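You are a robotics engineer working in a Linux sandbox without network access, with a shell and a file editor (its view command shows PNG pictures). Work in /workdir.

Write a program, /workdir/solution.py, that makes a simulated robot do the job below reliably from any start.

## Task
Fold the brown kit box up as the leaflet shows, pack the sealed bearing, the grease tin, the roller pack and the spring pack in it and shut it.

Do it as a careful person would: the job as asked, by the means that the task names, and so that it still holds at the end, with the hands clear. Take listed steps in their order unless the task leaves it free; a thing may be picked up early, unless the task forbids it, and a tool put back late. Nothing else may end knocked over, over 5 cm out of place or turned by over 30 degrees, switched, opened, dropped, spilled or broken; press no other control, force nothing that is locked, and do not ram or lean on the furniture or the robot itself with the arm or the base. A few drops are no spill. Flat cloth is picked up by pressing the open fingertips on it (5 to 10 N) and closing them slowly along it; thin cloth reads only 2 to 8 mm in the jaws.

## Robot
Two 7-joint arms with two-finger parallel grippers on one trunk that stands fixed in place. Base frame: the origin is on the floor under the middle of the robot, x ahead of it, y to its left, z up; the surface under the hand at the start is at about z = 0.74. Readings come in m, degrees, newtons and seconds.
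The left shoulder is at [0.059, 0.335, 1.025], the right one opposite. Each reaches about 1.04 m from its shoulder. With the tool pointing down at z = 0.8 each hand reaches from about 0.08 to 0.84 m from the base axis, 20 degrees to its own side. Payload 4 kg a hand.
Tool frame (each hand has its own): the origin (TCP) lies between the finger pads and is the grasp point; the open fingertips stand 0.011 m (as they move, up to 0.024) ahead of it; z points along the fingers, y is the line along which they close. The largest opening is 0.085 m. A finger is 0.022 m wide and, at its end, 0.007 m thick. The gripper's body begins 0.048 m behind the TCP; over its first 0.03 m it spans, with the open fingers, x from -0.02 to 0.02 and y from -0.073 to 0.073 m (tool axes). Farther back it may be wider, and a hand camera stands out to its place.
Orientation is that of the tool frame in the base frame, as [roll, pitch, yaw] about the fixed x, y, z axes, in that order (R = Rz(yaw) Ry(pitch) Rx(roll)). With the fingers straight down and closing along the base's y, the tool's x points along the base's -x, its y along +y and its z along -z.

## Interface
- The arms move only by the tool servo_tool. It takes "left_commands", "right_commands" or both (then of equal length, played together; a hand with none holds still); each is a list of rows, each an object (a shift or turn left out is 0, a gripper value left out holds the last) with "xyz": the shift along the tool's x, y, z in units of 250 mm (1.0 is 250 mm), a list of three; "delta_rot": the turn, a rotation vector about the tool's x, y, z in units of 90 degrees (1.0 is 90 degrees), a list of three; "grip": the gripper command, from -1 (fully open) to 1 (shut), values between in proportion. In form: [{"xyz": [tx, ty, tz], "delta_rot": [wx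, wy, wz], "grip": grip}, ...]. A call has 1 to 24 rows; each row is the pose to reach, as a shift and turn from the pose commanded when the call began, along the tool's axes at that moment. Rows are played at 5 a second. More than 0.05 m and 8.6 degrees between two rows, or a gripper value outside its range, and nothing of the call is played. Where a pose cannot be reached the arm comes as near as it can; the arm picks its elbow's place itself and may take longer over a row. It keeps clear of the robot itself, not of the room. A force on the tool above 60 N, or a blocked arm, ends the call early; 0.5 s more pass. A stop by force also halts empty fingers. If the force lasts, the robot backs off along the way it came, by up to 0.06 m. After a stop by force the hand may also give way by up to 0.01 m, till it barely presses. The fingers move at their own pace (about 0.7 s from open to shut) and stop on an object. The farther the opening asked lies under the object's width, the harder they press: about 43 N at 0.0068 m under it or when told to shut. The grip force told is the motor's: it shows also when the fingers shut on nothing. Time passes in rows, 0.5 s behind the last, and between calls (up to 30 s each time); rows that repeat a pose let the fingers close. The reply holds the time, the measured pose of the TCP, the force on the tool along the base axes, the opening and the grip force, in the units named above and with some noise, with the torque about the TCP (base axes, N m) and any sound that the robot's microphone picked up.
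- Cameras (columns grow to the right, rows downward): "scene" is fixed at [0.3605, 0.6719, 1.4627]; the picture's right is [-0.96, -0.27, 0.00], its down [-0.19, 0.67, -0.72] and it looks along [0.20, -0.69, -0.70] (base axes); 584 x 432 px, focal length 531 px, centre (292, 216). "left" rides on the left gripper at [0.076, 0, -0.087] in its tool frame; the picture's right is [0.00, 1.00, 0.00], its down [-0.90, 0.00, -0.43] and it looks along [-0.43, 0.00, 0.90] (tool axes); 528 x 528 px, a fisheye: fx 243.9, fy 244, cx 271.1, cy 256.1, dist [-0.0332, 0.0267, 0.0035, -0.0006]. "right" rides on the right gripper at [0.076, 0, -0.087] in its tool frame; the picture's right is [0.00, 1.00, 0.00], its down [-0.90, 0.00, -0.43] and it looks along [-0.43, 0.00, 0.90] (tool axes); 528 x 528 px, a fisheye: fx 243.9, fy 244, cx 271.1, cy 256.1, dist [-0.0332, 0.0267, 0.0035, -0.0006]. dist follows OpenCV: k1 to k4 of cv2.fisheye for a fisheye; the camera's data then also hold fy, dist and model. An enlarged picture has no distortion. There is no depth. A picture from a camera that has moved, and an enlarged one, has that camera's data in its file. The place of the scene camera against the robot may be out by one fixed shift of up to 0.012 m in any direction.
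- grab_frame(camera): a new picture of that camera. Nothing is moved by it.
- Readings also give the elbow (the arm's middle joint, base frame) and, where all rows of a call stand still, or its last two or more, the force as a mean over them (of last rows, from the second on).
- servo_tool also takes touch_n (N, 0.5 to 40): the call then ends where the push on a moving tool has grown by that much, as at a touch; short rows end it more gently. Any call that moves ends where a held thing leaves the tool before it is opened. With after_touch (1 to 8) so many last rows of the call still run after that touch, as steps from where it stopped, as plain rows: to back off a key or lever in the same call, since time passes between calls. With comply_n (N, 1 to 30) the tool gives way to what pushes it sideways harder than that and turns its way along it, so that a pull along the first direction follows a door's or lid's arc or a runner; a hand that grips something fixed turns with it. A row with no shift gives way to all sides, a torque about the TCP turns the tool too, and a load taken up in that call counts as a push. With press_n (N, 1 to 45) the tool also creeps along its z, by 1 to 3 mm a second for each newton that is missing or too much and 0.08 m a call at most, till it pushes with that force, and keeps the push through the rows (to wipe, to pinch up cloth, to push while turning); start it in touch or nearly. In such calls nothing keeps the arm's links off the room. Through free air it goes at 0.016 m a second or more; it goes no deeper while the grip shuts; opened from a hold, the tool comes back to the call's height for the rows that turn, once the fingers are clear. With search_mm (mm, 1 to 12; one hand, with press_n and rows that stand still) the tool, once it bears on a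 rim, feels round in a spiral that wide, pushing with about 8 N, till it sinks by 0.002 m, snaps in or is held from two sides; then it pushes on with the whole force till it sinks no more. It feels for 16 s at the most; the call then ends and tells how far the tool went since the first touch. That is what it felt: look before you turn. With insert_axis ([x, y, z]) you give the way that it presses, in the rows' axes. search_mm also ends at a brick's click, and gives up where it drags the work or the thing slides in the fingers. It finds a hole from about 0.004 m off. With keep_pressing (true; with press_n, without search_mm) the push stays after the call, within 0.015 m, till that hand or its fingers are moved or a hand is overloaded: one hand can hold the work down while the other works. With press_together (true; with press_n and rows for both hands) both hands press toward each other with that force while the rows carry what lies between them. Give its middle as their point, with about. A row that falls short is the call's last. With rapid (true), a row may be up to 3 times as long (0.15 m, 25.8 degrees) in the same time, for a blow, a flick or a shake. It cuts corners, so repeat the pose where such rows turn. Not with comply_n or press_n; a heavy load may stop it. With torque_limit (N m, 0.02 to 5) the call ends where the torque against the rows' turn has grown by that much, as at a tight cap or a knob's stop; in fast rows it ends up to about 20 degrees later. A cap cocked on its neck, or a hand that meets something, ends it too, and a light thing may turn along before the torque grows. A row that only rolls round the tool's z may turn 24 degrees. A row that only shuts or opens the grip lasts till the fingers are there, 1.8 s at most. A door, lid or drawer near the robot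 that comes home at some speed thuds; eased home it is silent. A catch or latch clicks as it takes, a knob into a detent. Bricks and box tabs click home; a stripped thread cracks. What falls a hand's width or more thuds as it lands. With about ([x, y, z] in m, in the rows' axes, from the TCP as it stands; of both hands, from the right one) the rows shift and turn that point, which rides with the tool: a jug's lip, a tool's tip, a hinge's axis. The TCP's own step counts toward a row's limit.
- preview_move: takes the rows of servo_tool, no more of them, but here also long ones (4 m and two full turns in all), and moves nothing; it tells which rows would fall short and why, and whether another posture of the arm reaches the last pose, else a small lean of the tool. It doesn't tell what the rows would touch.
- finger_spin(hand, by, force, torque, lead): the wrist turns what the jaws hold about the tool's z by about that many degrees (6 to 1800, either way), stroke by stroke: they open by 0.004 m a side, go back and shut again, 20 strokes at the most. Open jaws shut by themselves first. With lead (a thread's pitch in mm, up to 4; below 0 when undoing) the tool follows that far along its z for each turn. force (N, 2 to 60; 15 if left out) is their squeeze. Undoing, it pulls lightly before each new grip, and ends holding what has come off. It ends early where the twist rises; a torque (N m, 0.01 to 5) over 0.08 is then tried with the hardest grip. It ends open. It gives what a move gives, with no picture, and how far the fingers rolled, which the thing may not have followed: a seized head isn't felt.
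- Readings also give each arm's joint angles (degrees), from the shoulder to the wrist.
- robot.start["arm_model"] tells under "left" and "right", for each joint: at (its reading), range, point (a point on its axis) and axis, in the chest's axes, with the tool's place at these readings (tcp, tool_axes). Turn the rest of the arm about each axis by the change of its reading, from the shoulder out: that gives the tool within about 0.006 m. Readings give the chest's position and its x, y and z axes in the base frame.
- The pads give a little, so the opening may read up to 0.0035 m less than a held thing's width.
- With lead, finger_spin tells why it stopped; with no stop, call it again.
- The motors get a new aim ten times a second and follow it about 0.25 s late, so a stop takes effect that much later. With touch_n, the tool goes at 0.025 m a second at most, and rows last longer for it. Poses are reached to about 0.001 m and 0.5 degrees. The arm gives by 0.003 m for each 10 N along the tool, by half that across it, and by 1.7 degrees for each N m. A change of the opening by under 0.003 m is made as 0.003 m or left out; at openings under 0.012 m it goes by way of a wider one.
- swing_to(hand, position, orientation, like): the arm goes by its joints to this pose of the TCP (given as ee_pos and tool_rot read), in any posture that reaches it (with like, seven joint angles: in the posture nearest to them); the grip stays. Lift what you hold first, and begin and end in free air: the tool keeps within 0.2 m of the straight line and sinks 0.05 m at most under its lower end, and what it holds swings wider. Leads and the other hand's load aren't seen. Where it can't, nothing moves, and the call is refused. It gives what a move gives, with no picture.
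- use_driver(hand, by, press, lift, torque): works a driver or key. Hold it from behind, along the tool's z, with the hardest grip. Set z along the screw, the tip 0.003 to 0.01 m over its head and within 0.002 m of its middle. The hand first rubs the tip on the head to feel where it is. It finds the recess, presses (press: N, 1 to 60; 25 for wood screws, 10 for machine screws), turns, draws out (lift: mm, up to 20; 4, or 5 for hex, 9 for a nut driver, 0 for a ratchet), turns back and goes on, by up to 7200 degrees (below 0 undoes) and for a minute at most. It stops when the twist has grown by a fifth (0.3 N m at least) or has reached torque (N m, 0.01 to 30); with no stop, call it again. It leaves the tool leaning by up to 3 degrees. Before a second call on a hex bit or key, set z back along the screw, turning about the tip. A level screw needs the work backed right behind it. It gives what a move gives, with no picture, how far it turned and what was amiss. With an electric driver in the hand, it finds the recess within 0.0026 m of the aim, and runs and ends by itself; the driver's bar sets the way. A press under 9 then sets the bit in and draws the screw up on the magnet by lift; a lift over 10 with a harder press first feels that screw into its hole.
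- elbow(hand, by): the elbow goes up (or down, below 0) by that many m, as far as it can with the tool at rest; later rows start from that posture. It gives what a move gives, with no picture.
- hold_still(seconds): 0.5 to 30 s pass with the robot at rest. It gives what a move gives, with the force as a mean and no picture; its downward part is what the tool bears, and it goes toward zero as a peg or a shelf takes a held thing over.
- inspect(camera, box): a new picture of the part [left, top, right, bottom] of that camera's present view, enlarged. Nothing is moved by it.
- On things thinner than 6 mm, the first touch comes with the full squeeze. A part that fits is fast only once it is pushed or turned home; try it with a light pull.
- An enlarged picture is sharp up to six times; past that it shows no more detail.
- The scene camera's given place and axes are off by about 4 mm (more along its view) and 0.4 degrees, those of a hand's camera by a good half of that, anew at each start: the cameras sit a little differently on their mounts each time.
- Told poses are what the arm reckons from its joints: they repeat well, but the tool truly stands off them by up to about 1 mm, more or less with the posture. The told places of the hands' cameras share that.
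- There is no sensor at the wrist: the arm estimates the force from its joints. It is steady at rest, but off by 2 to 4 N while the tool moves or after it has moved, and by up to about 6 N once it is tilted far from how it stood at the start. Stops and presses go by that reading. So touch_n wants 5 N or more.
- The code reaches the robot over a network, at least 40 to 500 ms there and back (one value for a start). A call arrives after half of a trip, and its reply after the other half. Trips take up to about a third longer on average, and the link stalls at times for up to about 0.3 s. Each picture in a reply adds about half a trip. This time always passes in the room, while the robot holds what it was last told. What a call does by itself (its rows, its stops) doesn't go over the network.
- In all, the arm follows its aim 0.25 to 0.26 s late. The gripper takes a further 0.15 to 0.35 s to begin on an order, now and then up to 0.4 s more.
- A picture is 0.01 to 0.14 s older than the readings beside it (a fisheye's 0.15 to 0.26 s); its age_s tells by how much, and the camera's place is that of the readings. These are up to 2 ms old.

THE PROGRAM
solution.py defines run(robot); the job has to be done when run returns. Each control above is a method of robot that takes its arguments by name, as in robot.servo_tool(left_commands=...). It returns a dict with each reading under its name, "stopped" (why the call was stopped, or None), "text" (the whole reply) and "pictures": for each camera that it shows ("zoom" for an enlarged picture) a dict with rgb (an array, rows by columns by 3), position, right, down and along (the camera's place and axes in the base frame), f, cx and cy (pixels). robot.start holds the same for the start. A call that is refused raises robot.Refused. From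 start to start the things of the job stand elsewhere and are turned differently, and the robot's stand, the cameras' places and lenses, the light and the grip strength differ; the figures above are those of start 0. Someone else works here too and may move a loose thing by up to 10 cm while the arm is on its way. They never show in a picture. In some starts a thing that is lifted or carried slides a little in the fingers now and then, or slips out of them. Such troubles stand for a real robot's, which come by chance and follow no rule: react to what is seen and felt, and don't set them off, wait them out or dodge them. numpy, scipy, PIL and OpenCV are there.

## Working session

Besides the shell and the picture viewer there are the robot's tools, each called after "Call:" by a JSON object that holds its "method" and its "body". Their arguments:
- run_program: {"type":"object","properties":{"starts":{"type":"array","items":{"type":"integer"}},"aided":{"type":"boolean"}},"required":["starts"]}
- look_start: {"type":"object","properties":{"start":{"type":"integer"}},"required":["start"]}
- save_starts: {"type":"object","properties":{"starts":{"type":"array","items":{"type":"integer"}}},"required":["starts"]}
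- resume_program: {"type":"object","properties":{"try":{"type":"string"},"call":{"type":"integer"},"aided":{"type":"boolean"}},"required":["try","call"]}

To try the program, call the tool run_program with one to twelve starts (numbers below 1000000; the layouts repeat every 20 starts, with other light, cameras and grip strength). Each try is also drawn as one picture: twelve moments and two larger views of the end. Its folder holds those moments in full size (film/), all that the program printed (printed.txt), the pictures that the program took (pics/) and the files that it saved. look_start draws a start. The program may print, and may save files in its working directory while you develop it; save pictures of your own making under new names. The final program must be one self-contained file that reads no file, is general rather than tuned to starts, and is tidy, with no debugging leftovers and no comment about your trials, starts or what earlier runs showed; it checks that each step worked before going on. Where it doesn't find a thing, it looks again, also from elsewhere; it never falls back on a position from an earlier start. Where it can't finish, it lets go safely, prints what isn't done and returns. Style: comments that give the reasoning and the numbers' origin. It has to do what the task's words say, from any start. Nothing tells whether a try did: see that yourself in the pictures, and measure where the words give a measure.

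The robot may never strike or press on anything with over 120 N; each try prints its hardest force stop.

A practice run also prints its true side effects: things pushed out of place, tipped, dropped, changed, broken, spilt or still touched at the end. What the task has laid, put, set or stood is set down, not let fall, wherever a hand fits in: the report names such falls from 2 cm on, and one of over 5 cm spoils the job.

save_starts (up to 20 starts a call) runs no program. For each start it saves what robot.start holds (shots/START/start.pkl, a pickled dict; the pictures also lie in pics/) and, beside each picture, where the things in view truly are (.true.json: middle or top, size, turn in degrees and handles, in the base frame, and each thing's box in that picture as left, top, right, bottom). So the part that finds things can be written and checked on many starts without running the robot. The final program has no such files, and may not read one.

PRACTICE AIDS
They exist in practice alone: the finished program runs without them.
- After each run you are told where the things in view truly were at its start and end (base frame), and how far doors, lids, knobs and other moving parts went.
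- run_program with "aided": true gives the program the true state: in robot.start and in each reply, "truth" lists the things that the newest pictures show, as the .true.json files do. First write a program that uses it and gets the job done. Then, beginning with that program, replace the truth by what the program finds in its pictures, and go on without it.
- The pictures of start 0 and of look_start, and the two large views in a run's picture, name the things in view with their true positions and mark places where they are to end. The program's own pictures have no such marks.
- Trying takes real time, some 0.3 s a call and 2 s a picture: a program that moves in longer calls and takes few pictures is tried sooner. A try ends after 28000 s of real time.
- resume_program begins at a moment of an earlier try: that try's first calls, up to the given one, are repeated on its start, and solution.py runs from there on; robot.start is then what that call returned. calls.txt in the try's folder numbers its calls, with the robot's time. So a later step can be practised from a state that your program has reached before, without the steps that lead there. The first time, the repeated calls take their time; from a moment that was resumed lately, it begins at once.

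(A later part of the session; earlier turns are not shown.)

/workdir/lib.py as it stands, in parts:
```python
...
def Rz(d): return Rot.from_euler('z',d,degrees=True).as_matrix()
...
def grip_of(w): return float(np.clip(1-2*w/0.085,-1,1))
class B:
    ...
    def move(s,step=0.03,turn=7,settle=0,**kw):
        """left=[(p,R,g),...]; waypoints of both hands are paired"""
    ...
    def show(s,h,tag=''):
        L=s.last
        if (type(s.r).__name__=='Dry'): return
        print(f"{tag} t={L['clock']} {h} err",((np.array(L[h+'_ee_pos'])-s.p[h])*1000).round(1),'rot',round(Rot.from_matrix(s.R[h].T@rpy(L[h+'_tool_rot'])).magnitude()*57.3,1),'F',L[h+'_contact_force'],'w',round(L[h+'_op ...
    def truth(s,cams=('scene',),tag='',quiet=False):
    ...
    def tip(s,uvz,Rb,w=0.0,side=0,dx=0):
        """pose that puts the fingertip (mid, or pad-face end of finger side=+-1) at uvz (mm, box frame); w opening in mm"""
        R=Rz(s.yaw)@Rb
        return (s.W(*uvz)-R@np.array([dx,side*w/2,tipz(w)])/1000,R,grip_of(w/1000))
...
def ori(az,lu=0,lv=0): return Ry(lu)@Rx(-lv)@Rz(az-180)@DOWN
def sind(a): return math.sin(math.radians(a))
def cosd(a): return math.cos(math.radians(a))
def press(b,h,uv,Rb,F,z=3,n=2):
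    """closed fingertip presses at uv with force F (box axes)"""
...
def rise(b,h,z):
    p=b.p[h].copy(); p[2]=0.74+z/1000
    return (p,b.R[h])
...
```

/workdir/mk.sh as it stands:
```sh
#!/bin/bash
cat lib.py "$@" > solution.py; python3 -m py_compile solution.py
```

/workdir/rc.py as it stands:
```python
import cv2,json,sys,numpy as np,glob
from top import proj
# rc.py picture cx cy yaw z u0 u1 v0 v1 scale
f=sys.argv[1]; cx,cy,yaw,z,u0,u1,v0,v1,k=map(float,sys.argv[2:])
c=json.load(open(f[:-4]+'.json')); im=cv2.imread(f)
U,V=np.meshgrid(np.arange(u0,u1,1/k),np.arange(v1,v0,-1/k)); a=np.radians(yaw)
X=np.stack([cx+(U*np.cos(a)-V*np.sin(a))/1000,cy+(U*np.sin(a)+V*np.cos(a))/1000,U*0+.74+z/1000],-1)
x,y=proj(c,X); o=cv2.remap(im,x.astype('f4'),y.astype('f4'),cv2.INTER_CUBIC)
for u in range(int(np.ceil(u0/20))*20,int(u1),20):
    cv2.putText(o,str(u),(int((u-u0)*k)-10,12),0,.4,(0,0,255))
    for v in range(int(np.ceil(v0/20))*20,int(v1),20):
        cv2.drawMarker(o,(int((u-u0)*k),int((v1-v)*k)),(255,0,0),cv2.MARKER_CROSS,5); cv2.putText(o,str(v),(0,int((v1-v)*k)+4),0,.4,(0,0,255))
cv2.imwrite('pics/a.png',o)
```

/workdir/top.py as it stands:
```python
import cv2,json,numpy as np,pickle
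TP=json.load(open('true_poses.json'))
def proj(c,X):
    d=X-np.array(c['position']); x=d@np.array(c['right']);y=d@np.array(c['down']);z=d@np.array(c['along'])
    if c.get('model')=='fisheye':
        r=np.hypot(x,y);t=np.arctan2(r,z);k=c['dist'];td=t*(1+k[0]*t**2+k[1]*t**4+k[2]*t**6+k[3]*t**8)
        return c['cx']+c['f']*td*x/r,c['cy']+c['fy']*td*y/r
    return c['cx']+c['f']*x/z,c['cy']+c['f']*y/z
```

View /workdir/pics/a.png

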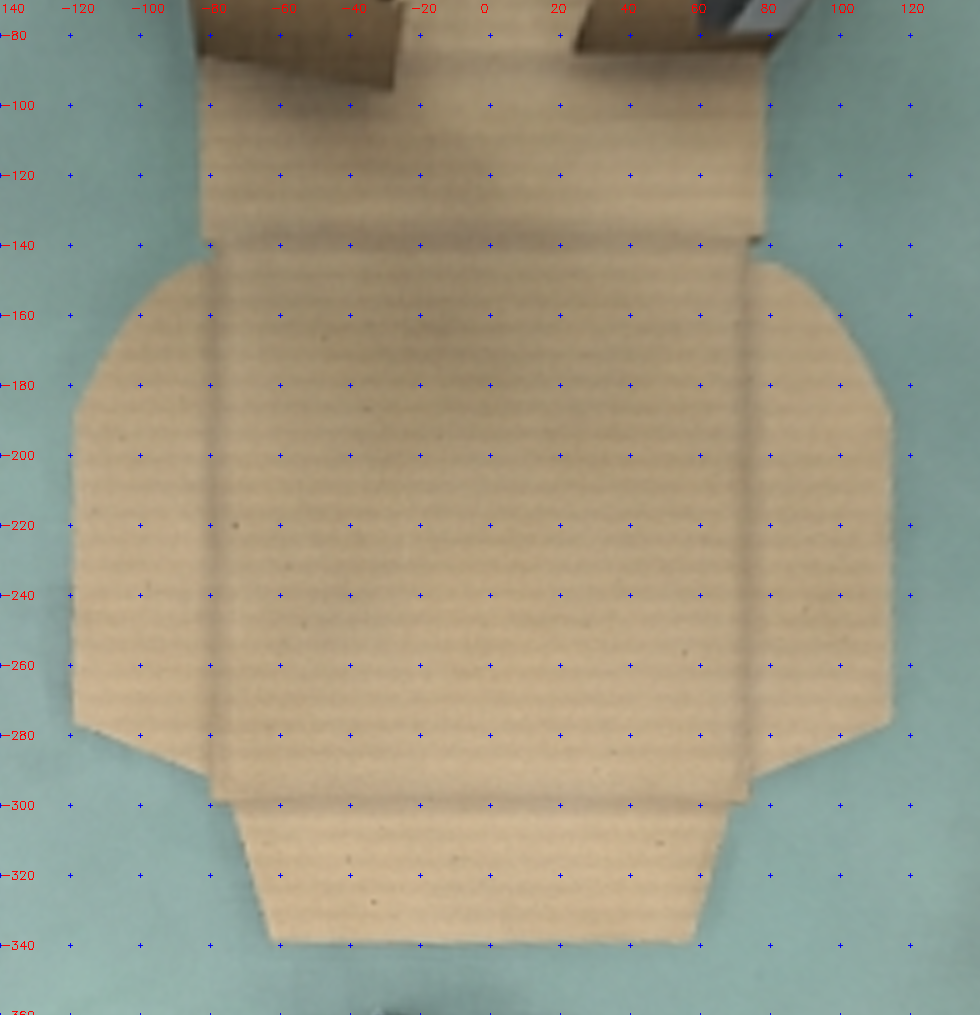

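```bash
cd /workdir
cat > lid.py <<'E'
def wall_grip(b,u=0,z=22):
    R=ori(0)
    b.move(left=[b.tip((u,83,90),R,40)]); b.move(left=[b.tip((u,83,z),R,40)])
    b.move(left=[b.tip((u,83,z),R,8)],settle=1); b.move(left=[(b.p['left'],b.R['left'],1)],settle=2); b.show('left','grip')
def drag(b,x,y,yaw):
    c=np.array([x,y,.74]); Q=Rz(yaw-b.yaw)
    b.move(left=[(c+Q@(b.p['left']-b.c),Q@b.R['left'])],step=0.02,turn=4,settle=2); b.c=c; b.yaw=yaw
def wall_release(b):
    b.move(left=[(b.p['left'],b.R['left'],grip_of(.04))],settle=2); b.move(left=[rise(b,'left',110)])
def flat_flap(b,h,hinge,n,L,Rb,side,pre=9.5):
    """hinge (u,v), outward normal n"""
    hinge=np.array(hinge,float); n=np.array(n,float)
    P=lambda d,z,w=85: b.tip((*(hinge+n*d),z),Rb,w,side if w else 0)
    b.move(**{h:[P(L+8,70)]}); b.move(**{h:[P(L+8,6)]})
    b.move(**{h:[P(L+8,-2),P(L-pre,-3)]},settle=1,step=0.005); b.show(h,'pre')
    r=L-pre+1
    b.move(**{h:[P((r+k)*cosd(a),-1+(r+k)*sind(a)) for a,k in ((10,0),(20,0),(30,.5),(45,1.5),(58,2.5),(70,3.5))]},step=0.004); b.show(h,'lift'); b.truth([h])
    b.move(**{h:[P(L*.8,L*.8),P(L+8,L*.8),P(L+8,60)]},step=0.01)
    b.move(**{h:[P(L+10,60,0)]},settle=1); b.truth([h])
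    b.move(**{h:[P(L+8,10,0)]})
    A=lambda a,r=L-9: P(r*cosd(a)+7+1.5*sind(a),1.5+r*sind(a)-1.5*cosd(a),0)
    b.move(**{h:[A(35),A(55),A(70),A(90),A(110),A(128),A(145),A(160),A(177),P(-L+15,4,0)]},step=0.007,settle=1); b.show(h,'over'); b.truth([h])
    b.move(**{h:[A(150),A(128),A(110),A(90),P(15,35,0),P(15,90,0)]},step=0.015); b.truth([h])
E
cat > e1.py <<'E'
ONLY=("B","lid","Lw","Rw","flap")
def run(robot):
    b=B(robot); b.truth(['left'])
    wall_grip(b); drag(b,.50,.17,0); wall_release(b); b.truth(['left'])
    b.move(right=[b.tip((0,-260,150),ori(-90),85)])
    for s in (1,-1):
        Rh=ori(0,-s*10,35)
        b.move(left=[b.tip((-s*30,-200,110),Rh)],right=[b.tip((s*125,-300,120),ori(-90,s*3),85,-s)],step=.04)
        press(b,'left',(-s*30,-225),Rh,(-s*4,0,24))
        flat_flap(b,'right',(s*77,-232),(s,0),40,ori(-90,s*3),-s)
        b.move(left=[b.tip((-s*30,-200,110),Rh)],right=[b.tip((s*100,-320,120),ori(-90),85)],step=.04)
    b.move(left=[b.tip((0,-200,110),ori(0,0,25))],right=[b.tip((0,-346,120),ori(0,0,-3),85,1)],step=.04)
    press(b,'left',(0,-200),ori(0,0,25),(0,-4,24))
    flat_flap(b,'right',(0,-298.4),(0,-1),40,ori(0,0,-3),1)
    b.move(left=[b.tip((0,-150,110),ori(0,0,25))]); b.truth(['right','left','scene'])
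E
./mk.sh tray.py lid.py e1.py
```

```text
(no output)
```

Call:
{"method": "resume_program", "body": {"try": "028_start10", "call": 222, "aided": true}}

```text
start 10: the program crashed; ended at 383 s after 56 calls; force stops 0; side effects: kit box lid is still touched; kit box flap is still touched; picture: runs/029_start10/film.png
truly, at the start (base frame, m): brown kit box middle [0.488, 0.03, 0.741], turned -170.0 degrees; sealed bearing middle [0.623, 0.344, 0.749], turned -6.0 degrees; brown kit box inside top [0.489, 0.029, 0.743], turned -170.0 degrees; grease tin middle [0.513, 0.323, 0.75], turned -162.0 degrees; roller pack middle [0.538, -0.351, 0.751], turned 155.0 degrees; spring pack middle [0.738, -0.27, 0.751], turned -7.0 degrees; brown kit box inner wall middle [0.459, 0.194, 0.741], turned to 0.0 degrees (shut 90.0, open 0.0); brown kit box wall top middle [0.464, 0.167, 0.741], turned to -0.0 degrees (shut 90.0, open 0.0); brown kit box front wall middle [0.469, 0.14, 0.741], turned to -0.0 degrees (shut 90.0, open 0.0); brown kit box left front ear middle [0.573, 0.16, 0.741], turned to -0.0 degrees (shut 90.0, open 0.0); brown kit box right front ear middle [0.364, 0.122, 0.741], turned to -0.0 degrees (shut 90.0, open 0.0); brown kit box right back ear middle [0.404, -0.097, 0.741], turned to 0.0 degrees (shut 90.0, open 0.0); brown kit box right lid wing middle [0.433, -0.204, 0.741], turned to 0.0 degrees (shut 90.0, open 0.0); brown kit box back wall middle [0.508, -0.079, 0.741], turned to -0.0 degrees (shut 90.0, open 0.0); brown kit box lid middle [0.527, -0.183, 0.741], turned to 0.0 degrees (shut 90.0, open 0.0); brown kit box left side middle [0.593, 0.049, 0.741], turned to 0.0 degrees (shut 90.0, open 0.0)
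truly, at the end (base frame, m): brown kit box middle [0.5, 0.17, 0.741], turned 180.0 degrees; sealed bearing middle [0.623, 0.344, 0.749], turned -6.0 degrees; brown kit box inside top [0.5, 0.168, 0.743], turned 180.0 degrees; grease tin middle [0.513, 0.323, 0.75], turned -162.0 degrees; roller pack middle [0.538, -0.351, 0.751], turned 155.0 degrees; spring pack middle [0.738, -0.27, 0.751], turned -7.0 degrees; brown kit box lid flap middle [0.499, -0.149, 0.741], turned to 0.0 degrees (shut 90.0, open 0.0); brown kit box lid middle [0.499, -0.047, 0.741], turned to 0.1 degrees (shut 90.0, open 0.0); brown kit box back wall middle [0.5, 0.059, 0.741], turned to -0.1 degrees (shut 90.0, open 0.0); brown kit box left lid wing middle [0.577, -0.05, 0.76], turned to 88.3 degrees (shut 90.0, open 0.0); brown kit box right lid wing middle [0.422, -0.05, 0.76], turned to 89.5 degrees (shut 90.0, open 0.0); brown kit box right back ear middle [0.445, 0.082, 0.766], turned to 79.0 degrees (shut 90.0, open 0.0); brown kit box left back ear middle [0.554, 0.087, 0.766], turned to 90.2 degrees (shut 90.0, open 0.0); brown kit box left side middle [0.581, 0.17, 0.766], turned to 89.4 degrees (shut 90.0, open 0.0); brown kit box right side middle [0.418, 0.17, 0.766], turned to 89.5 degrees (shut 90.0, open 0.0); brown kit box inner wall middle [0.5, 0.25, 0.766], turned to 88.5 degrees (shut 90.0, open 0.0)
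truly, parts that move: brown kit box inner wall turns from 90 (shut) to 0 (open) degrees: 0 at the start, 0 to 88.5 on the way, 88.5 at the end; brown kit box wall top turns from 90 (shut) to 0 (open) degrees: -0 at the start, -0 to 92.6 on the way, 90.7 at the end; brown kit box front wall turns from 90 (shut) to 0 (open) degrees: -0 at the start, -0 to 89.7 on the way, 89.4 at the end; brown kit box left front ear turns from 90 (shut) to 0 (open) degrees: -0 at the start, -0 to 89.6 on the way, 89.6 at the end; brown kit box right front ear turns from 90 (shut) to 0 (open) degrees: -0 at the start, -0 to 89.6 on the way, 89.6 at the end; brown kit box right back ear turns from 90 (shut) to 0 (open) degrees: 0 at the start, 0 to 79 on the way, 79 at the end; brown kit box right lid wing turns from 90 (shut) to 0 (open) degrees: 0 at the start, 0 to 170.7 on the way, 89.5 at the end; brown kit box back wall turns from 90 (shut) to 0 (open) degrees: -0 at the start, -0.2 to 0.1 on the way, -0.1 at the end
  T  ([0.488, 0.038], 9.9, 0) 
grip t=300.4 left err [0.8 0.5 0.3] rot 0.2 F [1.4, 0.6, -1.1] w 9.7
  T  ([0.5, 0.17], 0.0, 0) 
press t=316.1 left err [ 0.2 -3.3 12. ] rot 0.9 F [-2.1, 0.8, 20.1] w 0.0
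  GAP 4 ['run:254', 'flat_flap:236']
pre t=320.6 right err [8.8 0.3 4.2] rot 1.1 F [15.7, 2.8, -0.8] w 85.6
  GAP 5 ['run:254', 'flat_flap:238']
lift t=323.9 right err [4.8 0.1 4.7] rot 1.0 F [7.5, 0.0, 3.4] w 85.6
  T  ([0.5, 0.17], 0.0, 0) Lw=62
  T  ([0.5, 0.17], 0.0, 0) Lw=29
  GAP 4 ['run:254', 'flat_flap:243']
over t=333.8 right err [1.3 0.5 4.6] rot 0.4 F [1.8, 0.4, 5.9] w 0.0
  T  ([0.5, 0.17], 0.0, 0) Lw=168
  GAP 10 ['run:254', 'flat_flap:244']
  T  ([0.5, 0.17], 0.0, 0) Lw=88
press t=346.5 left err [ 6.7 -2.8 15.2] rot 1.6 F [2.8, 0.4, 21.0] w 0.0
pre t=351.2 right err [-10.3   1.2   2.2] rot 1.3 F [-15.2, -0.4, 7.1] w 85.6
lift t=354.4 right err [-7.   0.9  3.1] rot 1.2 F [-12.3, -0.8, 7.6] w 85.6
  T  ([0.5, 0.17], 0.0, 0) Lw=88 Rw=63
  T  ([0.5, 0.17], 0.0, 0) Lw=88 Rw=29
over t=364.8 right err [0.  0.8 3.5] rot 0.4 F [-0.8, -0.7, 5.9] w 0.0
  T  ([0.5, 0.17], 0.0, 0) Lw=88 Rw=171
  T  ([0.5, 0.17], 0.0, 0) Lw=88 Rw=90
press t=379.0 left err [ 3.4 -4.6 13.8] rot 1.1 F [-0.4, -1.9, 21.8] w 0.0
  GAP 4 ['run:258', 'flat_flap:236']
pre t=383.3 right err [ 0.5 -9.5  2.4] rot 1.2 F [-1.1, -15.4, 6.8] w 85.6
  GAP -10 ['run:258', 'flat_flap:238']
Traceback (most recent call last):
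  File "solution.py", line 258, in run
    flat_flap(b,'right',(0,-298.4),(0,-1),40,ori(0,0,-3),1)
    ~~~~~~~~~^^^^^^^^^^^^^^^^^^^^^^^^^^^^^^^^^^^^^^^^^^^^^^
  File "solution.py", line 238, in flat_flap
    b.move(**{h:[P((r+k)*cosd(a),-1+(r+k)*sind(a)) for a,k in ((10,0),(20,0),(30,.5),(45,1.5),(58,2.5),(70,3.5))]},step=0.004); b.show(h,'lift'); b.truth([h])
    ~~~~~~^^^^^^^^^^^^^^^^^^^^^^^^^^^^^^^^^^^^^^^^^^^^^^^^^^^^^^^^^^^^^^^^^^^^^^^^^^^^^^^^^^^^^^^^^^^^^^^^^^^^^^^^^^^^^^^^^^^^
  File "solution.py", line 48, in move
    if G<-0.004 and not (type(s.r).__name__=='Dry'): raise RuntimeError('gap')
                                                     ^^^^^^^^^^^^^^^^^^^^^^^^^
RuntimeError: gap
```

```bash
cd /workdir; tail -12 runs/029_start10/calls.txt; cat > e1.py <<'E'
ONLY=("B","lid","Lw","Rw","flap")
def run(robot):
    b=B(robot); b.truth(['left'])
    b.move(left=[rise(b,'left',60)],right=[b.tip((0,-352,10),ori(0,0,-3),85,1)]); b.truth(['left'])
    press(b,'left',(0,-190),ori(0,0,35),(0,-4,24))
    flat_flap(b,'right',(0,-298.4),(0,-1),40,ori(0,0,-3),1)
    b.move(left=[b.tip((0,-150,110),ori(0,0,25))]); b.truth(['right','left','scene'])
    wall_grip(b)
    # right hand grips the standing flap
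    R=ori(0)
    b.move(right=[b.tip((0,-298,70),R,40)],settle=1); b.move(right=[b.tip((0,-298,18),R,40)]); b.move(right=[b.tip((0,-298,18),R,0)],settle=2); b.truth(['right'])
    b.move(right=[b.tip((0,-293,50),R,0)],settle=2); b.show('right'); b.truth(['right','left','scene'])
E
./mk.sh tray.py lid.py e1.py
```

```text
267 364.9 s grab_frame
268 367.8 s servo_tool
269 367.9 s grab_frame
270 369.6 s servo_tool
271 372.9 s servo_tool
272 374.7 s servo_tool
273 376.3 s servo_tool
274 377.8 s servo_tool
275 379.0 s servo_tool
276 380.0 s servo_tool
277 381.3 s servo_tool
278 383.3 s servo_tool
```

Call:
{"method": "resume_program", "body": {"try": "029_start10", "call": 278, "aided": true}}

```text
start 10: the program ran to its end; ended at 427 s after 36 calls; force stops 0; side effects: kit box front is still touched; kit box inner is still touched; picture: runs/030_start10/film.png
truly, at the start (base frame, m): brown kit box middle [0.488, 0.03, 0.741], turned -170.0 degrees; sealed bearing middle [0.623, 0.344, 0.749], turned -6.0 degrees; brown kit box inside top [0.489, 0.029, 0.743], turned -170.0 degrees; grease tin middle [0.513, 0.323, 0.75], turned -162.0 degrees; roller pack middle [0.538, -0.351, 0.751], turned 155.0 degrees; spring pack middle [0.738, -0.27, 0.751], turned -7.0 degrees; brown kit box inner wall middle [0.459, 0.194, 0.741], turned to 0.0 degrees (shut 90.0, open 0.0); brown kit box wall top middle [0.464, 0.167, 0.741], turned to -0.0 degrees (shut 90.0, open 0.0); brown kit box front wall middle [0.469, 0.14, 0.741], turned to -0.0 degrees (shut 90.0, open 0.0); brown kit box left front ear middle [0.573, 0.16, 0.741], turned to -0.0 degrees (shut 90.0, open 0.0); brown kit box right front ear middle [0.364, 0.122, 0.741], turned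 to -0.0 degrees (shut 90.0, open 0.0); brown kit box right back ear middle [0.404, -0.097, 0.741], turned to 0.0 degrees (shut 90.0, open 0.0); brown kit box right lid wing middle [0.433, -0.204, 0.741], turned to 0.0 degrees (shut 90.0, open 0.0); brown kit box back wall middle [0.508, -0.079, 0.741], turned to -0.0 degrees (shut 90.0, open 0.0); brown kit box lid middle [0.527, -0.183, 0.741], turned to 0.0 degrees (shut 90.0, open 0.0); brown kit box left side middle [0.593, 0.049, 0.741], turned to 0.0 degrees (shut 90.0, open 0.0)
truly, at the end (base frame, m): brown kit box middle [0.499, 0.18, 0.742], turned 180.0 degrees; sealed bearing middle [0.623, 0.344, 0.749], turned -6.0 degrees; brown kit box inside top [0.499, 0.179, 0.743], turned 180.0 degrees; grease tin middle [0.513, 0.323, 0.75], turned -162.0 degrees; roller pack middle [0.538, -0.351, 0.751], turned 155.0 degrees; brown kit box inner wall middle [0.5, 0.26, 0.766], turned to 90.4 degrees (shut 90.0, open 0.0); brown kit box front wall middle [0.5, 0.267, 0.766], turned to 90.2 degrees (shut 90.0, open 0.0); brown kit box wall top middle [0.5, 0.263, 0.791], turned to 90.2 degrees (shut 90.0, open 0.0); brown kit box right front ear middle [0.447, 0.264, 0.766], turned to 89.7 degrees (shut 90.0, open 0.0); brown kit box left front ear middle [0.552, 0.264, 0.766], turned to 89.7 degrees (shut 90.0, open 0.0); brown kit box lid flap middle [0.499, -0.138, 0.742], turned to 0.1 degrees (shut 90.0, open 0.0); brown kit box lid middle [0.499, -0.037, 0.742], turned to -0.0 degrees (shut 90.0, open 0.0); brown kit box right lid wing middle [0.422, -0.04, 0.761], turned to 89.4 degrees (shut 90.0, open 0.0); brown kit box left lid wing middle [0.577, -0.04, 0.761], turned to 88.3 degrees (shut 90.0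, open 0.0); brown kit box right side middle [0.418, 0.181, 0.766], turned to 89.4 degrees (shut 90.0, open 0.0); brown kit box left side middle [0.581, 0.18, 0.766], turned to 89.4 degrees (shut 90.0, open 0.0)
truly, parts that move: brown kit box inner wall turns from 90 (shut) to 0 (open) degrees: 0 at the start, 0 to 90.4 on the way, 90.4 at the end; brown kit box wall top turns from 90 (shut) to 0 (open) degrees: -0 at the start, -0 to 92.6 on the way, 90.2 at the end; brown kit box front wall turns from 90 (shut) to 0 (open) degrees: -0 at the start, -0 to 90.2 on the way, 90.2 at the end; brown kit box left front ear turns from 90 (shut) to 0 (open) degrees: -0 at the start, -0 to 89.7 on the way, 89.7 at the end; brown kit box right front ear turns from 90 (shut) to 0 (open) degrees: -0 at the start, -0 to 89.7 on the way, 89.7 at the end; brown kit box right back ear turns from 90 (shut) to 0 (open) degrees: 0 at the start, 0 to 79 on the way, 79 at the end; brown kit box right lid wing turns from 90 (shut) to 0 (open) degrees: 0 at the start, 0 to 170.7 on the way, 89.4 at the end; brown kit box back wall turns from 90 (shut) to 0 (open) degrees: -0 at the start, -0.2 to 0.1 on the way, -0.1 at the end
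  T  ([0.5, 0.17], 0.0, 0) Lw=88 Rw=90
  T  ([0.499, 0.176], 0.0, 0) Lw=88 Rw=90
press t=390.5 left err [ 1.1 -3.7  5.3] rot 0.8 F [0.0, -7.7, 29.4] w 0.0
pre t=395.3 right err [1.1 7.3 5.5] rot 0.4 F [-0.1, -6.5, 13.5] w 85.6
lift t=398.6 right err [-1.4  9.4 -0.3] rot 1.4 F [-0.1, -0.9, -0.9] w 85.1
  T  ([0.499, 0.176], 0.0, 0) Lw=88 Rw=90
  T  ([0.499, 0.176], 0.0, 0) Lw=88 Rw=90
over t=409.0 right err [-0.9  9.6 -0.3] rot 1.5 F [0.7, -0.6, 1.0] w 0.0
  T  ([0.499, 0.176], 0.0, 0) Lw=88 Rw=90
  T  ([0.499, 0.176], 0.0, 0) Lw=88 Rw=90
  T  ([0.499, 0.176], 0.0, 0) Lw=88 Rw=90
grip t=420.8 left err [-2.4  4.8 -9.7] rot 1.0 F [0.3, 2.3, -0.9] w 9.2
  T  ([0.499, 0.18], 0.0, 0) Lw=88 Rw=89
 t=426.2 right err [-0.6  8.8 -0.7] rot 1.5 F [0.3, 1.3, -0.9] w 0.0
  T  ([0.499, 0.18], 0.0, 0) Lw=88 Rw=89
```

```bash
cd /workdir; python3 - <<'E'
s=open('e1.py').read()
s=s.replace("b.move(left=[rise(b,'left',60)],right=[b.tip((0,-352,10),ori(0,0,-3),85,1)]); b.truth(['left'])","b.move(right=[b.tip((0,-346,120),ori(0,0,-3),85,1)]); b.truth(['left'])")
open('e1.py','w').write(s)
E
./mk.sh tray.py lid.py e1.py
```

```text
(no output)
```

Call:
{"method": "resume_program", "body": {"try": "029_start10", "call": 271, "aided": true}}

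```text
start 10: the program ran to its end; ended at 416 s after 36 calls; force stops 0; side effects: kit box front is still touched; kit box inner is still touched; kit box flap is still touched; picture: runs/031_start10/film.png
truly, at the start (base frame, m): brown kit box middle [0.488, 0.03, 0.741], turned -170.0 degrees; sealed bearing middle [0.623, 0.344, 0.749], turned -6.0 degrees; brown kit box inside top [0.489, 0.029, 0.743], turned -170.0 degrees; grease tin middle [0.513, 0.323, 0.75], turned -162.0 degrees; roller pack middle [0.538, -0.351, 0.751], turned 155.0 degrees; spring pack middle [0.738, -0.27, 0.751], turned -7.0 degrees; brown kit box inner wall middle [0.459, 0.194, 0.741], turned to 0.0 degrees (shut 90.0, open 0.0); brown kit box wall top middle [0.464, 0.167, 0.741], turned to -0.0 degrees (shut 90.0, open 0.0); brown kit box front wall middle [0.469, 0.14, 0.741], turned to -0.0 degrees (shut 90.0, open 0.0); brown kit box left front ear middle [0.573, 0.16, 0.741], turned to -0.0 degrees (shut 90.0, open 0.0); brown kit box right front ear middle [0.364, 0.122, 0.741], turned to -0.0 degrees (shut 90.0, open 0.0); brown kit box right back ear middle [0.404, -0.097, 0.741], turned to 0.0 degrees (shut 90.0, open 0.0); brown kit box right lid wing middle [0.433, -0.204, 0.741], turned to 0.0 degrees (shut 90.0, open 0.0); brown kit box back wall middle [0.508, -0.079, 0.741], turned to -0.0 degrees (shut 90.0, open 0.0); brown kit box lid middle [0.527, -0.183, 0.741], turned to 0.0 degrees (shut 90.0, open 0.0); brown kit box left side middle [0.593, 0.049, 0.741], turned to 0.0 degrees (shut 90.0, open 0.0)
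truly, at the end (base frame, m): brown kit box middle [0.5, 0.171, 0.742], turned 180.0 degrees; sealed bearing middle [0.623, 0.344, 0.749], turned -6.0 degrees; brown kit box inside top [0.5, 0.17, 0.743], turned 180.0 degrees; grease tin middle [0.513, 0.323, 0.75], turned -162.0 degrees; roller pack middle [0.538, -0.351, 0.751], turned 155.0 degrees; brown kit box wall top middle [0.5, 0.254, 0.79], turned to 90.5 degrees (shut 90.0, open 0.0); brown kit box inner wall middle [0.5, 0.251, 0.766], turned to 90.1 degrees (shut 90.0, open 0.0); brown kit box front wall middle [0.5, 0.258, 0.766], turned to 89.9 degrees (shut 90.0, open 0.0); brown kit box lid flap middle [0.499, -0.125, 0.793], turned to 80.5 degrees (shut 90.0, open 0.0); brown kit box left front ear middle [0.553, 0.255, 0.766], turned to 89.6 degrees (shut 90.0, open 0.0); brown kit box right front ear middle [0.448, 0.255, 0.766], turned to 89.6 degrees (shut 90.0, open 0.0); brown kit box lid middle [0.499, -0.045, 0.759], turned to 4.9 degrees (shut 90.0, open 0.0); brown kit box left lid wing middle [0.577, -0.045, 0.779], turned to 88.3 degrees (shut 90.0, open 0.0); brown kit box right lid wing middle [0.422, -0.044, 0.779], turned to 89.5 degrees (shut 90.0, open 0.0); brown kit box left side middle [0.582, 0.171, 0.766], turned to 89.4 degrees (shut 90.0, open 0.0); brown kit box right side middle [0.418, 0.172, 0.766], turned to 89.4 degrees (shut 90.0, open 0.0)
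truly, parts that move: brown kit box inner wall turns from 90 (shut) to 0 (open) degrees: 0 at the start, 0 to 90.1 on the way, 90.1 at the end; brown kit box wall top turns from 90 (shut) to 0 (open) degrees: -0 at the start, -0 to 92.6 on the way, 90.5 at the end; brown kit box front wall turns from 90 (shut) to 0 (open) degrees: -0 at the start, -0 to 89.9 on the way, 89.9 at the end; brown kit box left front ear turns from 90 (shut) to 0 (open) degrees: -0 at the start, -0 to 89.6 on the way, 89.6 at the end; brown kit box right front ear turns from 90 (shut) to 0 (open) degrees: -0 at the start, -0 to 89.6 on the way, 89.6 at the end; brown kit box right back ear turns from 90 (shut) to 0 (open) degrees: 0 at the start, 0 to 79 on the way, 79 at the end; brown kit box right lid wing turns from 90 (shut) to 0 (open) degrees: 0 at the start, 0 to 170.7 on the way, 89.5 at the end; brown kit box back wall turns from 90 (shut) to 0 (open) degrees: -0 at the start, -0.2 to 0.1 on the way, -0.1 at the end
  T  ([0.5, 0.17], 0.0, 0) Lw=88 Rw=90
  T  ([0.5, 0.17], 0.0, 0) Lw=88 Rw=90
press t=380.3 left err [ 1. -5. 12.] rot 1.0 F [0.0, -1.9, 22.1] w 0.0
pre t=384.6 right err [ 0.6 -9.6  2.7] rot 1.0 F [-1.5, -13.3, 8.3] w 85.6
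lift t=387.8 right err [ 0.5 -6.4  3.6] rot 1.0 F [-1.0, -9.7, 8.6] w 85.6
  T  ([0.5, 0.17], 0.0, 0) Lw=88 flap=62 Rw=90
  T  ([0.5, 0.17], 0.0, 0) Lw=88 flap=29 Rw=90
over t=398.6 right err [-0.2 -0.6  2.6] rot 0.3 F [-0.9, -3.3, 7.1] w 0.0
  T  ([0.5, 0.17], 0.0, 0) Lw=88 flap=172 Rw=90
  T  ([0.5, 0.17], 0.0, 0) Lw=88 flap=91 Rw=90
  T  ([0.5, 0.17], 0.0, 0) Lw=88 flap=91 Rw=90
grip t=410.2 left err [ 0.7  0.6 -1.1] rot 0.4 F [1.5, 0.6, -0.5] w 9.7
  T  ([0.5, 0.17], 0.0, 0) Lw=88 flap=90 Rw=90
 t=415.2 right err [-0.2 -1.6 -0.1] rot 0.2 F [0.2, -1.9, -0.9] w 2.9
  T  ([0.5, 0.171], 0.0, 0) Lw=88 lid=5 flap=80 Rw=90
```

```bash
cd /workdir; tail -2 runs/031_start10/calls.txt; cat > e1.py <<'E'
ONLY=("B","lid","Lw","Rw","flap")
def chain(a,l,s,n=0):
    """(v,z) of the point s along the lid, n off its inner face, back wall at a, lid crease at l"""
    v=-86.5-49*cosd(a); z=1.5+49*sind(a); t=a+l
    return v-s*cosd(t)+n*sind(t), z+s*sind(t)+n*cosd(t)
def run(robot):
    b=B(robot); b.truth(['left']); b.g['left']=b.g['right']=1
    G=lambda a,w=0: b.tip((0,*chain(a,0,163,16.5)),ori(0,0,a),w)
    b.move(right=[G(a) for a in (10,20,30,42,30,19)],settle=1); b.show('right'); b.truth(['left','scene'])
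    b.move(right=[G(19,40)],settle=2); b.move(right=[b.tip((0,*chain(19,0,163,70)),ori(0,0,19),40)]); b.truth(['left','scene'])
    R=ori(0,0,-40)
    b.move(right=[b.tip((0,-350,130),R,0)]); b.move(right=[b.tip((0,-330,20),R,0),b.tip((0,-275,30),R,0)]);b.truth(['left','scene'])
    for a,l,lean in ((25,0,-40),(45,0,-40),(65,0,-35),(88,0,-30),(90,20,-30),(90,35,-20),(90,45,-20),(90,55,-15),(90,65,-15)):
        b.move(right=[b.tip((0,*chain(a,l,min(135,135-l*.7),-9)),ori(0,0,lean),0)],settle=1,step=.015); b.show('right',f'{a},{l}'); b.truth(['left','scene','right'])
        if l==20: wall_release(b); b.move(left=[b.tip((0,180,150),ori(0,0,20),0)])
E
./mk.sh tray.py lid.py e1.py
```

```text
306 415.6 s grab_frame
307 415.8 s grab_frame
```

Call:
{"method": "resume_program", "body": {"try": "031_start10", "call": 307, "aided": true}}

```text
start 10: the program ran to its end; ended at 454 s after 51 calls; force stops 0; side effects: none; picture: runs/032_start10/film.png
truly, at the start (base frame, m): brown kit box middle [0.488, 0.03, 0.741], turned -170.0 degrees; sealed bearing middle [0.623, 0.344, 0.749], turned -6.0 degrees; brown kit box inside top [0.489, 0.029, 0.743], turned -170.0 degrees; grease tin middle [0.513, 0.323, 0.75], turned -162.0 degrees; roller pack middle [0.538, -0.351, 0.751], turned 155.0 degrees; spring pack middle [0.738, -0.27, 0.751], turned -7.0 degrees; brown kit box inner wall middle [0.459, 0.194, 0.741], turned to 0.0 degrees (shut 90.0, open 0.0); brown kit box wall top middle [0.464, 0.167, 0.741], turned to -0.0 degrees (shut 90.0, open 0.0); brown kit box front wall middle [0.469, 0.14, 0.741], turned to -0.0 degrees (shut 90.0, open 0.0); brown kit box left front ear middle [0.573, 0.16, 0.741], turned to -0.0 degrees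 (shut 90.0, open 0.0); brown kit box right front ear middle [0.364, 0.122, 0.741], turned to -0.0 degrees (shut 90.0, open 0.0); brown kit box right back ear middle [0.404, -0.097, 0.741], turned to 0.0 degrees (shut 90.0, open 0.0); brown kit box right lid wing middle [0.433, -0.204, 0.741], turned to 0.0 degrees (shut 90.0, open 0.0); brown kit box back wall middle [0.508, -0.079, 0.741], turned to -0.0 degrees (shut 90.0, open 0.0); brown kit box lid middle [0.527, -0.183, 0.741], turned to 0.0 degrees (shut 90.0, open 0.0); brown kit box left side middle [0.593, 0.049, 0.741], turned to 0.0 degrees (shut 90.0, open 0.0)
truly, at the end (base frame, m): brown kit box middle [0.5, 0.17, 0.741], turned 180.0 degrees; sealed bearing middle [0.623, 0.344, 0.749], turned -6.0 degrees; brown kit box inside top [0.5, 0.168, 0.743], turned 180.0 degrees; grease tin middle [0.513, 0.323, 0.75], turned -162.0 degrees; roller pack middle [0.538, -0.351, 0.751], turned 155.0 degrees; spring pack middle [0.738, -0.27, 0.751], turned -7.0 degrees; brown kit box wall top middle [0.5, 0.253, 0.791], turned to 88.8 degrees (shut 90.0, open 0.0); brown kit box left side middle [0.582, 0.169, 0.766], turned to 89.3 degrees (shut 90.0, open 0.0); brown kit box right side middle [0.418, 0.17, 0.766], turned to 89.3 degrees (shut 90.0, open 0.0); brown kit box left back ear middle [0.554, 0.086, 0.766], turned to 90.2 degrees (shut 90.0, open 0.0); brown kit box right back ear middle [0.445, 0.082, 0.766], turned to 79.1 degrees (shut 90.0, open 0.0); brown kit box inner wall middle [0.5, 0.249, 0.766], turned to 90.4 degrees (shut 90.0, open 0.0); brown kit box front wall middle [0.5, 0.257, 0.766], turned to 89.4 degrees (shut 90.0, open 0.0); brown kit box left front ear middle [0.553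, 0.253, 0.766], turned to 89.6 degrees (shut 90.0, open 0.0); brown kit box back wall middle [0.499, 0.059, 0.742], turned to 0.0 degrees (shut 90.0, open 0.0); brown kit box lid middle [0.499, -0.047, 0.749], turned to 5.0 degrees (shut 90.0, open 0.0)
truly, parts that move: brown kit box inner wall turns from 90 (shut) to 0 (open) degrees: 0 at the start, 0 to 90.4 on the way, 90.4 at the end; brown kit box wall top turns from 90 (shut) to 0 (open) degrees: -0 at the start, -0 to 90.7 on the way, 88.8 at the end; brown kit box front wall turns from 90 (shut) to 0 (open) degrees: -0 at the start, -0 to 89.9 on the way, 89.4 at the end; brown kit box left front ear turns from 90 (shut) to 0 (open) degrees: -0 at the start, -0 to 89.6 on the way, 89.6 at the end; brown kit box right front ear turns from 90 (shut) to 0 (open) degrees: -0 at the start, -0 to -0 on the way, -0 at the end; brown kit box right back ear turns from 90 (shut) to 0 (open) degrees: 0 at the start, 0 to 79.1 on the way, 79.1 at the end; brown kit box right lid wing turns from 90 (shut) to 0 (open) degrees: 0 at the start, 0 to 89.5 on the way, 89.4 at the end; brown kit box back wall turns from 90 (shut) to 0 (open) degrees: -0 at the start, -0.1 to 0.1 on the way, 0 at the end
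  T  ([0.5, 0.171], 0.0, 0) Lw=88 lid=5 flap=80 Rw=90
  GAP 1 ['<module>:74', 'run:253']
 t=420.5 right err [0.1 1.  0.7] rot 0.2 F [-0.5, -1.2, 1.5] w 2.9
  T  ([0.5, 0.17], 0.0, 0) Lw=88 lid=18 flap=86 Rw=90
  T  ([0.5, 0.17], 0.0, 0) Lw=88 lid=6 flap=86 Rw=90
  T  ([0.5, 0.17], 0.0, 0) Lw=88 lid=2 flap=137 Rw=90
25,0 t=429.9 right err [0.4 1.8 0.6] rot 0.2 F [0.2, -0.7, -1.9] w 0.0
  T  ([0.5, 0.17], 0.0, 0) Lw=88 lid=5 flap=91 Rw=89
45,0 t=432.4 right err [0.4 1.8 0.5] rot 0.3 F [0.4, -1.0, -1.5] w 0.0
  T  ([0.5, 0.17], 0.0, 0) Lw=88 lid=5 flap=91 Rw=89
65,0 t=434.9 right err [0.5 1.2 1.3] rot 0.3 F [0.1, 0.5, -1.4] w 0.0
  T  ([0.5, 0.17], 0.0, 0) Lw=88 lid=5 Rw=89
88,0 t=437.6 right err [0.4 1.6 1.3] rot 0.4 F [0.8, -1.4, 0.0] w 0.0
  T  ([0.5, 0.17], 0.0, 0) Lw=88 Rw=89
90,20 t=439.9 right err [0.7 1.6 0.9] rot 0.2 F [1.3, -0.2, 0.0] w 0.0
  T  ([0.5, 0.17], 0.0, 0) Lw=88 lid=5
90,35 t=447.4 right err [0.7 1.6 1.6] rot 0.2 F [-0.2, -0.3, -0.7] w 0.0
  T  ([0.5, 0.17], 0.0, 0) lid=5
90,45 t=449.3 right err [0.5 1.8 1.2] rot 0.2 F [-0.1, 0.3, -0.6] w 0.0
  T  ([0.5, 0.17], 0.0, 0) lid=5
90,55 t=451.2 right err [0.7 1.7 1.2] rot 0.4 F [0.6, -1.4, 0.1] w 0.0
  T  ([0.5, 0.17], 0.0, 0) lid=5
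90,65 t=453.0 right err [0.5 1.5 1.2] rot 0.4 F [1.1, 0.0, 0.8] w 0.0
  T  ([0.5, 0.17], 0.0, 0) lid=5
```

```bash
cd /workdir; tail -1 runs/032_start10/calls.txt; cat >> lid.py <<'E'
def chain(a,l,s,n=0):
    """(v,z) of the point s along the lid, n off its inner face, back wall at a, lid crease at l"""
    v=-86.5-49*cosd(a); z=1.5+49*sind(a); t=a+l
    return v-s*cosd(t)+n*sind(t), z+s*sind(t)+n*cosd(t)
def repinch(b,s):
    h='right';e=-1;R=ori(90*e); w=44; z=26; inner=-s*e
    P=lambda i,o,w=w,z=z: b.tip((s*(81.5-i),e*(83+o),z),R,w,inner)
    b.move(**{h:[P(27,30,z=85),P(27,30)]})
    b.move(**{h:[P(29,0),P(22,-18)]},step=0.01)
    b.move(**{h:[P(17,-21,30),P(12,-22,19),P(7.5,-22,9)]},step=0.004,settle=2); b.show(h,'pinch'); b.truth([h])
    b.move(**{h:[P(22,-16,40),P(29,2,44),P(27,22,44),P(27,22,44,85)]},step=0.015); b.truth([h])
E
cat > e1.py <<'E'
ONLY=("B","lid","Lw","Rw","flap","Lb","Rb")
def run(robot):
    b=B(robot); b.truth(['left','right'])
    b.move(right=[b.tip((0,-150,150),ori(-90),44)]); wall_grip(b)
    repinch(b,-1)
    R=ori(0)
    b.move(right=[b.tip((0,-298,90),R,40)],settle=1); b.move(right=[b.tip((0,-296,30),R,40)]); b.move(right=[b.tip((0,-296,30),R,0)],settle=2); b.truth(['right'])
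    G=lambda a,w=0: b.tip((0,*chain(a,0,163,16.5)),ori(0,0,a),w)
    for a in (10,20,30,41,30,19):
        b.move(right=[G(a)],settle=1); b.show('right'); b.truth(['left','scene','right'])
    b.move(right=[G(19,40)],settle=2); b.move(right=[b.tip((0,*chain(19,0,163,70)),ori(0,0,19),40)]); b.truth(['left','scene'])
E
./mk.sh tray.py lid.py e1.py
```

```text
358 453.6 s grab_frame
```

Call:
{"method": "resume_program", "body": {"try": "032_start10", "call": 358, "aided": true}}

```text
start 10: the program ran to its end; ended at 493 s after 45 calls; force stops 0; side effects: kit box front is still touched; kit box inner is still touched; picture: runs/033_start10/film.png
truly, at the start (base frame, m): brown kit box middle [0.488, 0.03, 0.741], turned -170.0 degrees; sealed bearing middle [0.623, 0.344, 0.749], turned -6.0 degrees; brown kit box inside top [0.489, 0.029, 0.743], turned -170.0 degrees; grease tin middle [0.513, 0.323, 0.75], turned -162.0 degrees; roller pack middle [0.538, -0.351, 0.751], turned 155.0 degrees; spring pack middle [0.738, -0.27, 0.751], turned -7.0 degrees; brown kit box inner wall middle [0.459, 0.194, 0.741], turned to 0.0 degrees (shut 90.0, open 0.0); brown kit box wall top middle [0.464, 0.167, 0.741], turned to -0.0 degrees (shut 90.0, open 0.0); brown kit box front wall middle [0.469, 0.14, 0.741], turned to -0.0 degrees (shut 90.0, open 0.0); brown kit box left front ear middle [0.573, 0.16, 0.741], turned to -0.0 degrees (shut 90.0, open 0.0); brown kit box right front ear middle [0.364, 0.122, 0.741], turned to -0.0 degrees (shut 90.0, open 0.0); brown kit box right back ear middle [0.404, -0.097, 0.741], turned to 0.0 degrees (shut 90.0, open 0.0); brown kit box right lid wing middle [0.433, -0.204, 0.741], turned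 to 0.0 degrees (shut 90.0, open 0.0); brown kit box back wall middle [0.508, -0.079, 0.741], turned to -0.0 degrees (shut 90.0, open 0.0); brown kit box lid middle [0.527, -0.183, 0.741], turned to 0.0 degrees (shut 90.0, open 0.0); brown kit box left side middle [0.593, 0.049, 0.741], turned to 0.0 degrees (shut 90.0, open 0.0)
truly, at the end (base frame, m): brown kit box middle [0.5, 0.171, 0.742], turned -180.0 degrees; sealed bearing middle [0.623, 0.344, 0.749], turned -6.0 degrees; brown kit box inside top [0.5, 0.169, 0.743], turned -180.0 degrees; grease tin middle [0.513, 0.323, 0.75], turned -162.0 degrees; roller pack middle [0.538, -0.351, 0.751], turned 155.0 degrees; spring pack middle [0.738, -0.27, 0.751], turned -7.0 degrees; brown kit box wall top middle [0.5, 0.254, 0.791], turned to 88.4 degrees (shut 90.0, open 0.0); brown kit box inner wall middle [0.5, 0.251, 0.767], turned to 92.2 degrees (shut 90.0, open 0.0); brown kit box front wall middle [0.5, 0.257, 0.766], turned to 89.8 degrees (shut 90.0, open 0.0); brown kit box left front ear middle [0.552, 0.254, 0.766], turned to 89.6 degrees (shut 90.0, open 0.0); brown kit box right front ear middle [0.447, 0.254, 0.766], turned to 89.6 degrees (shut 90.0, open 0.0); brown kit box left side middle [0.582, 0.171, 0.766], turned to 89.3 degrees (shut 90.0, open 0.0); brown kit box right side middle [0.418, 0.17, 0.766], turned to 89.2 degrees (shut 90.0, open 0.0); brown kit box lid flap middle [0.501, -0.125, 0.785], turned to 86.6 degrees (shut 90.0, open 0.0); brown kit box lid middle [0.501, -0.046, 0.754], turned to 5.9 degrees (shut 90.0, open 0.0); brown kit box left lid wing middle [0.578, -0.046, 0.774], turned to 88.2 degrees (shut 90.0, open 0.0)
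truly, parts that move: brown kit box inner wall turns from 90 (shut) to 0 (open) degrees: 0 at the start, 0 to 92.2 on the way, 92.2 at the end; brown kit box wall top turns from 90 (shut) to 0 (open) degrees: -0 at the start, -0 to 90.5 on the way, 88.4 at the end; brown kit box front wall turns from 90 (shut) to 0 (open) degrees: -0 at the start, -0 to 90.5 on the way, 89.8 at the end; brown kit box left front ear turns from 90 (shut) to 0 (open) degrees: -0 at the start, -0 to 90 on the way, 89.6 at the end; brown kit box right front ear turns from 90 (shut) to 0 (open) degrees: -0 at the start, -0 to 89.6 on the way, 89.6 at the end; brown kit box right back ear turns from 90 (shut) to 0 (open) degrees: 0 at the start, 0 to 169.1 on the way, 96 at the end; brown kit box right lid wing turns from 90 (shut) to 0 (open) degrees: 0 at the start, 0 to 89.5 on the way, 89.4 at the end; brown kit box back wall turns from 90 (shut) to 0 (open) degrees: -0 at the start, -0 to 0.1 on the way, 0 at the end
  T  ([0.5, 0.17], 0.0, 0) Lb=90 lid=5 Rb=79
grip t=463.7 left err [0.1 1.  0.6] rot 0.1 F [2.6, 0.9, -2.8] w 9.7
pinch t=469.4 right err [ 0.   0.3 -0.2] rot 0.3 F [0.0, -0.9, -0.1] w 9.2
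  T  ([0.5, 0.17], 0.0, 0) Lb=90 lid=6 Rb=169 Rw=89
  T  ([0.5, 0.17], 0.0, 0) Lb=90 Rb=96 Rw=89
  T  ([0.5, 0.171], 0.0, 0) Lw=88 lid=6 flap=84 Rw=89
 t=479.6 right err [0.5 0.6 1. ] rot 0.3 F [0.8, 0.3, -0.7] w 2.9
  T  ([0.5, 0.171], 0.0, 0) Lw=88 lid=12 flap=86 Rw=89
 t=481.7 right err [0.4 0.5 0.7] rot 0.3 F [-0.5, 0.6, -0.3] w 2.9
  T  ([0.5, 0.17], 0.0, 0) Lw=88 lid=16 flap=85 Rw=89
 t=483.6 right err [0.5 0.4 0.7] rot 0.3 F [0.9, 1.7, 0.5] w 2.9
  T  ([0.5, 0.17], 0.0, 1) Lw=88 lid=21 flap=85 Rw=89
  GAP 8 ['<module>:74', 'run:265']
 t=485.6 right err [0.5 0.6 0.1] rot 0.5 F [0.4, -0.5, 0.4] w 2.9
  T  ([0.5, 0.17], 0.0, 2) Lw=88 lid=26 flap=84 Rw=89
 t=487.5 right err [0.7 1.1 0.9] rot 0.2 F [-0.1, 1.3, 1.3] w 2.9
  T  ([0.5, 0.17], 0.0, 1) Lw=88 lid=20 flap=85 Rw=89
 t=489.6 right err [0.7 1.  0.3] rot 0.4 F [-0.8, 2.3, 1.6] w 3.3
  T  ([0.5, 0.17], 0.3, 0) Lw=88 lid=13 flap=86 Rw=89
  T  ([0.5, 0.171], 0.0, 0) Lw=88 lid=6 flap=87 Rw=89
```

```bash
cd /workdir; tail -1 runs/033_start10/calls.txt; cat > e1.py <<'E'
ONLY=("B","lid","Lw","Rw","flap","Lb","Rb")
def run(robot):
    b=B(robot); b.truth(['left','right']); b.g['left']=1
    R=ori(0,0,-55)
    b.move(right=[b.tip((0,-330,130),R,0)]); b.move(right=[b.tip((0,-320,9),R,0),b.tip((0,-290,9),R,0),b.tip((0,-272,20),R,0)]);b.truth(['left','scene'])
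    for a,l,lean in ((25,0,-50),(45,0,-45),(65,0,-35),(88,0,-30),(90,20,-30),(90,35,-20),(90,45,-20),(90,55,-15),(90,65,-15)):
        b.move(right=[b.tip((0,*chain(a,l,min(135,135-l*.7),-9)),ori(0,0,lean),0)],settle=1,step=.015); b.show('right',f'{a},{l}'); b.truth(['left','scene','right'])
        if a==88: wall_release(b); b.move(left=[b.tip((0,180,150),ori(-90,0,20),0)])
E
./mk.sh tray.py lid.py e1.py
```

```text
403 493.0 s grab_frame
```

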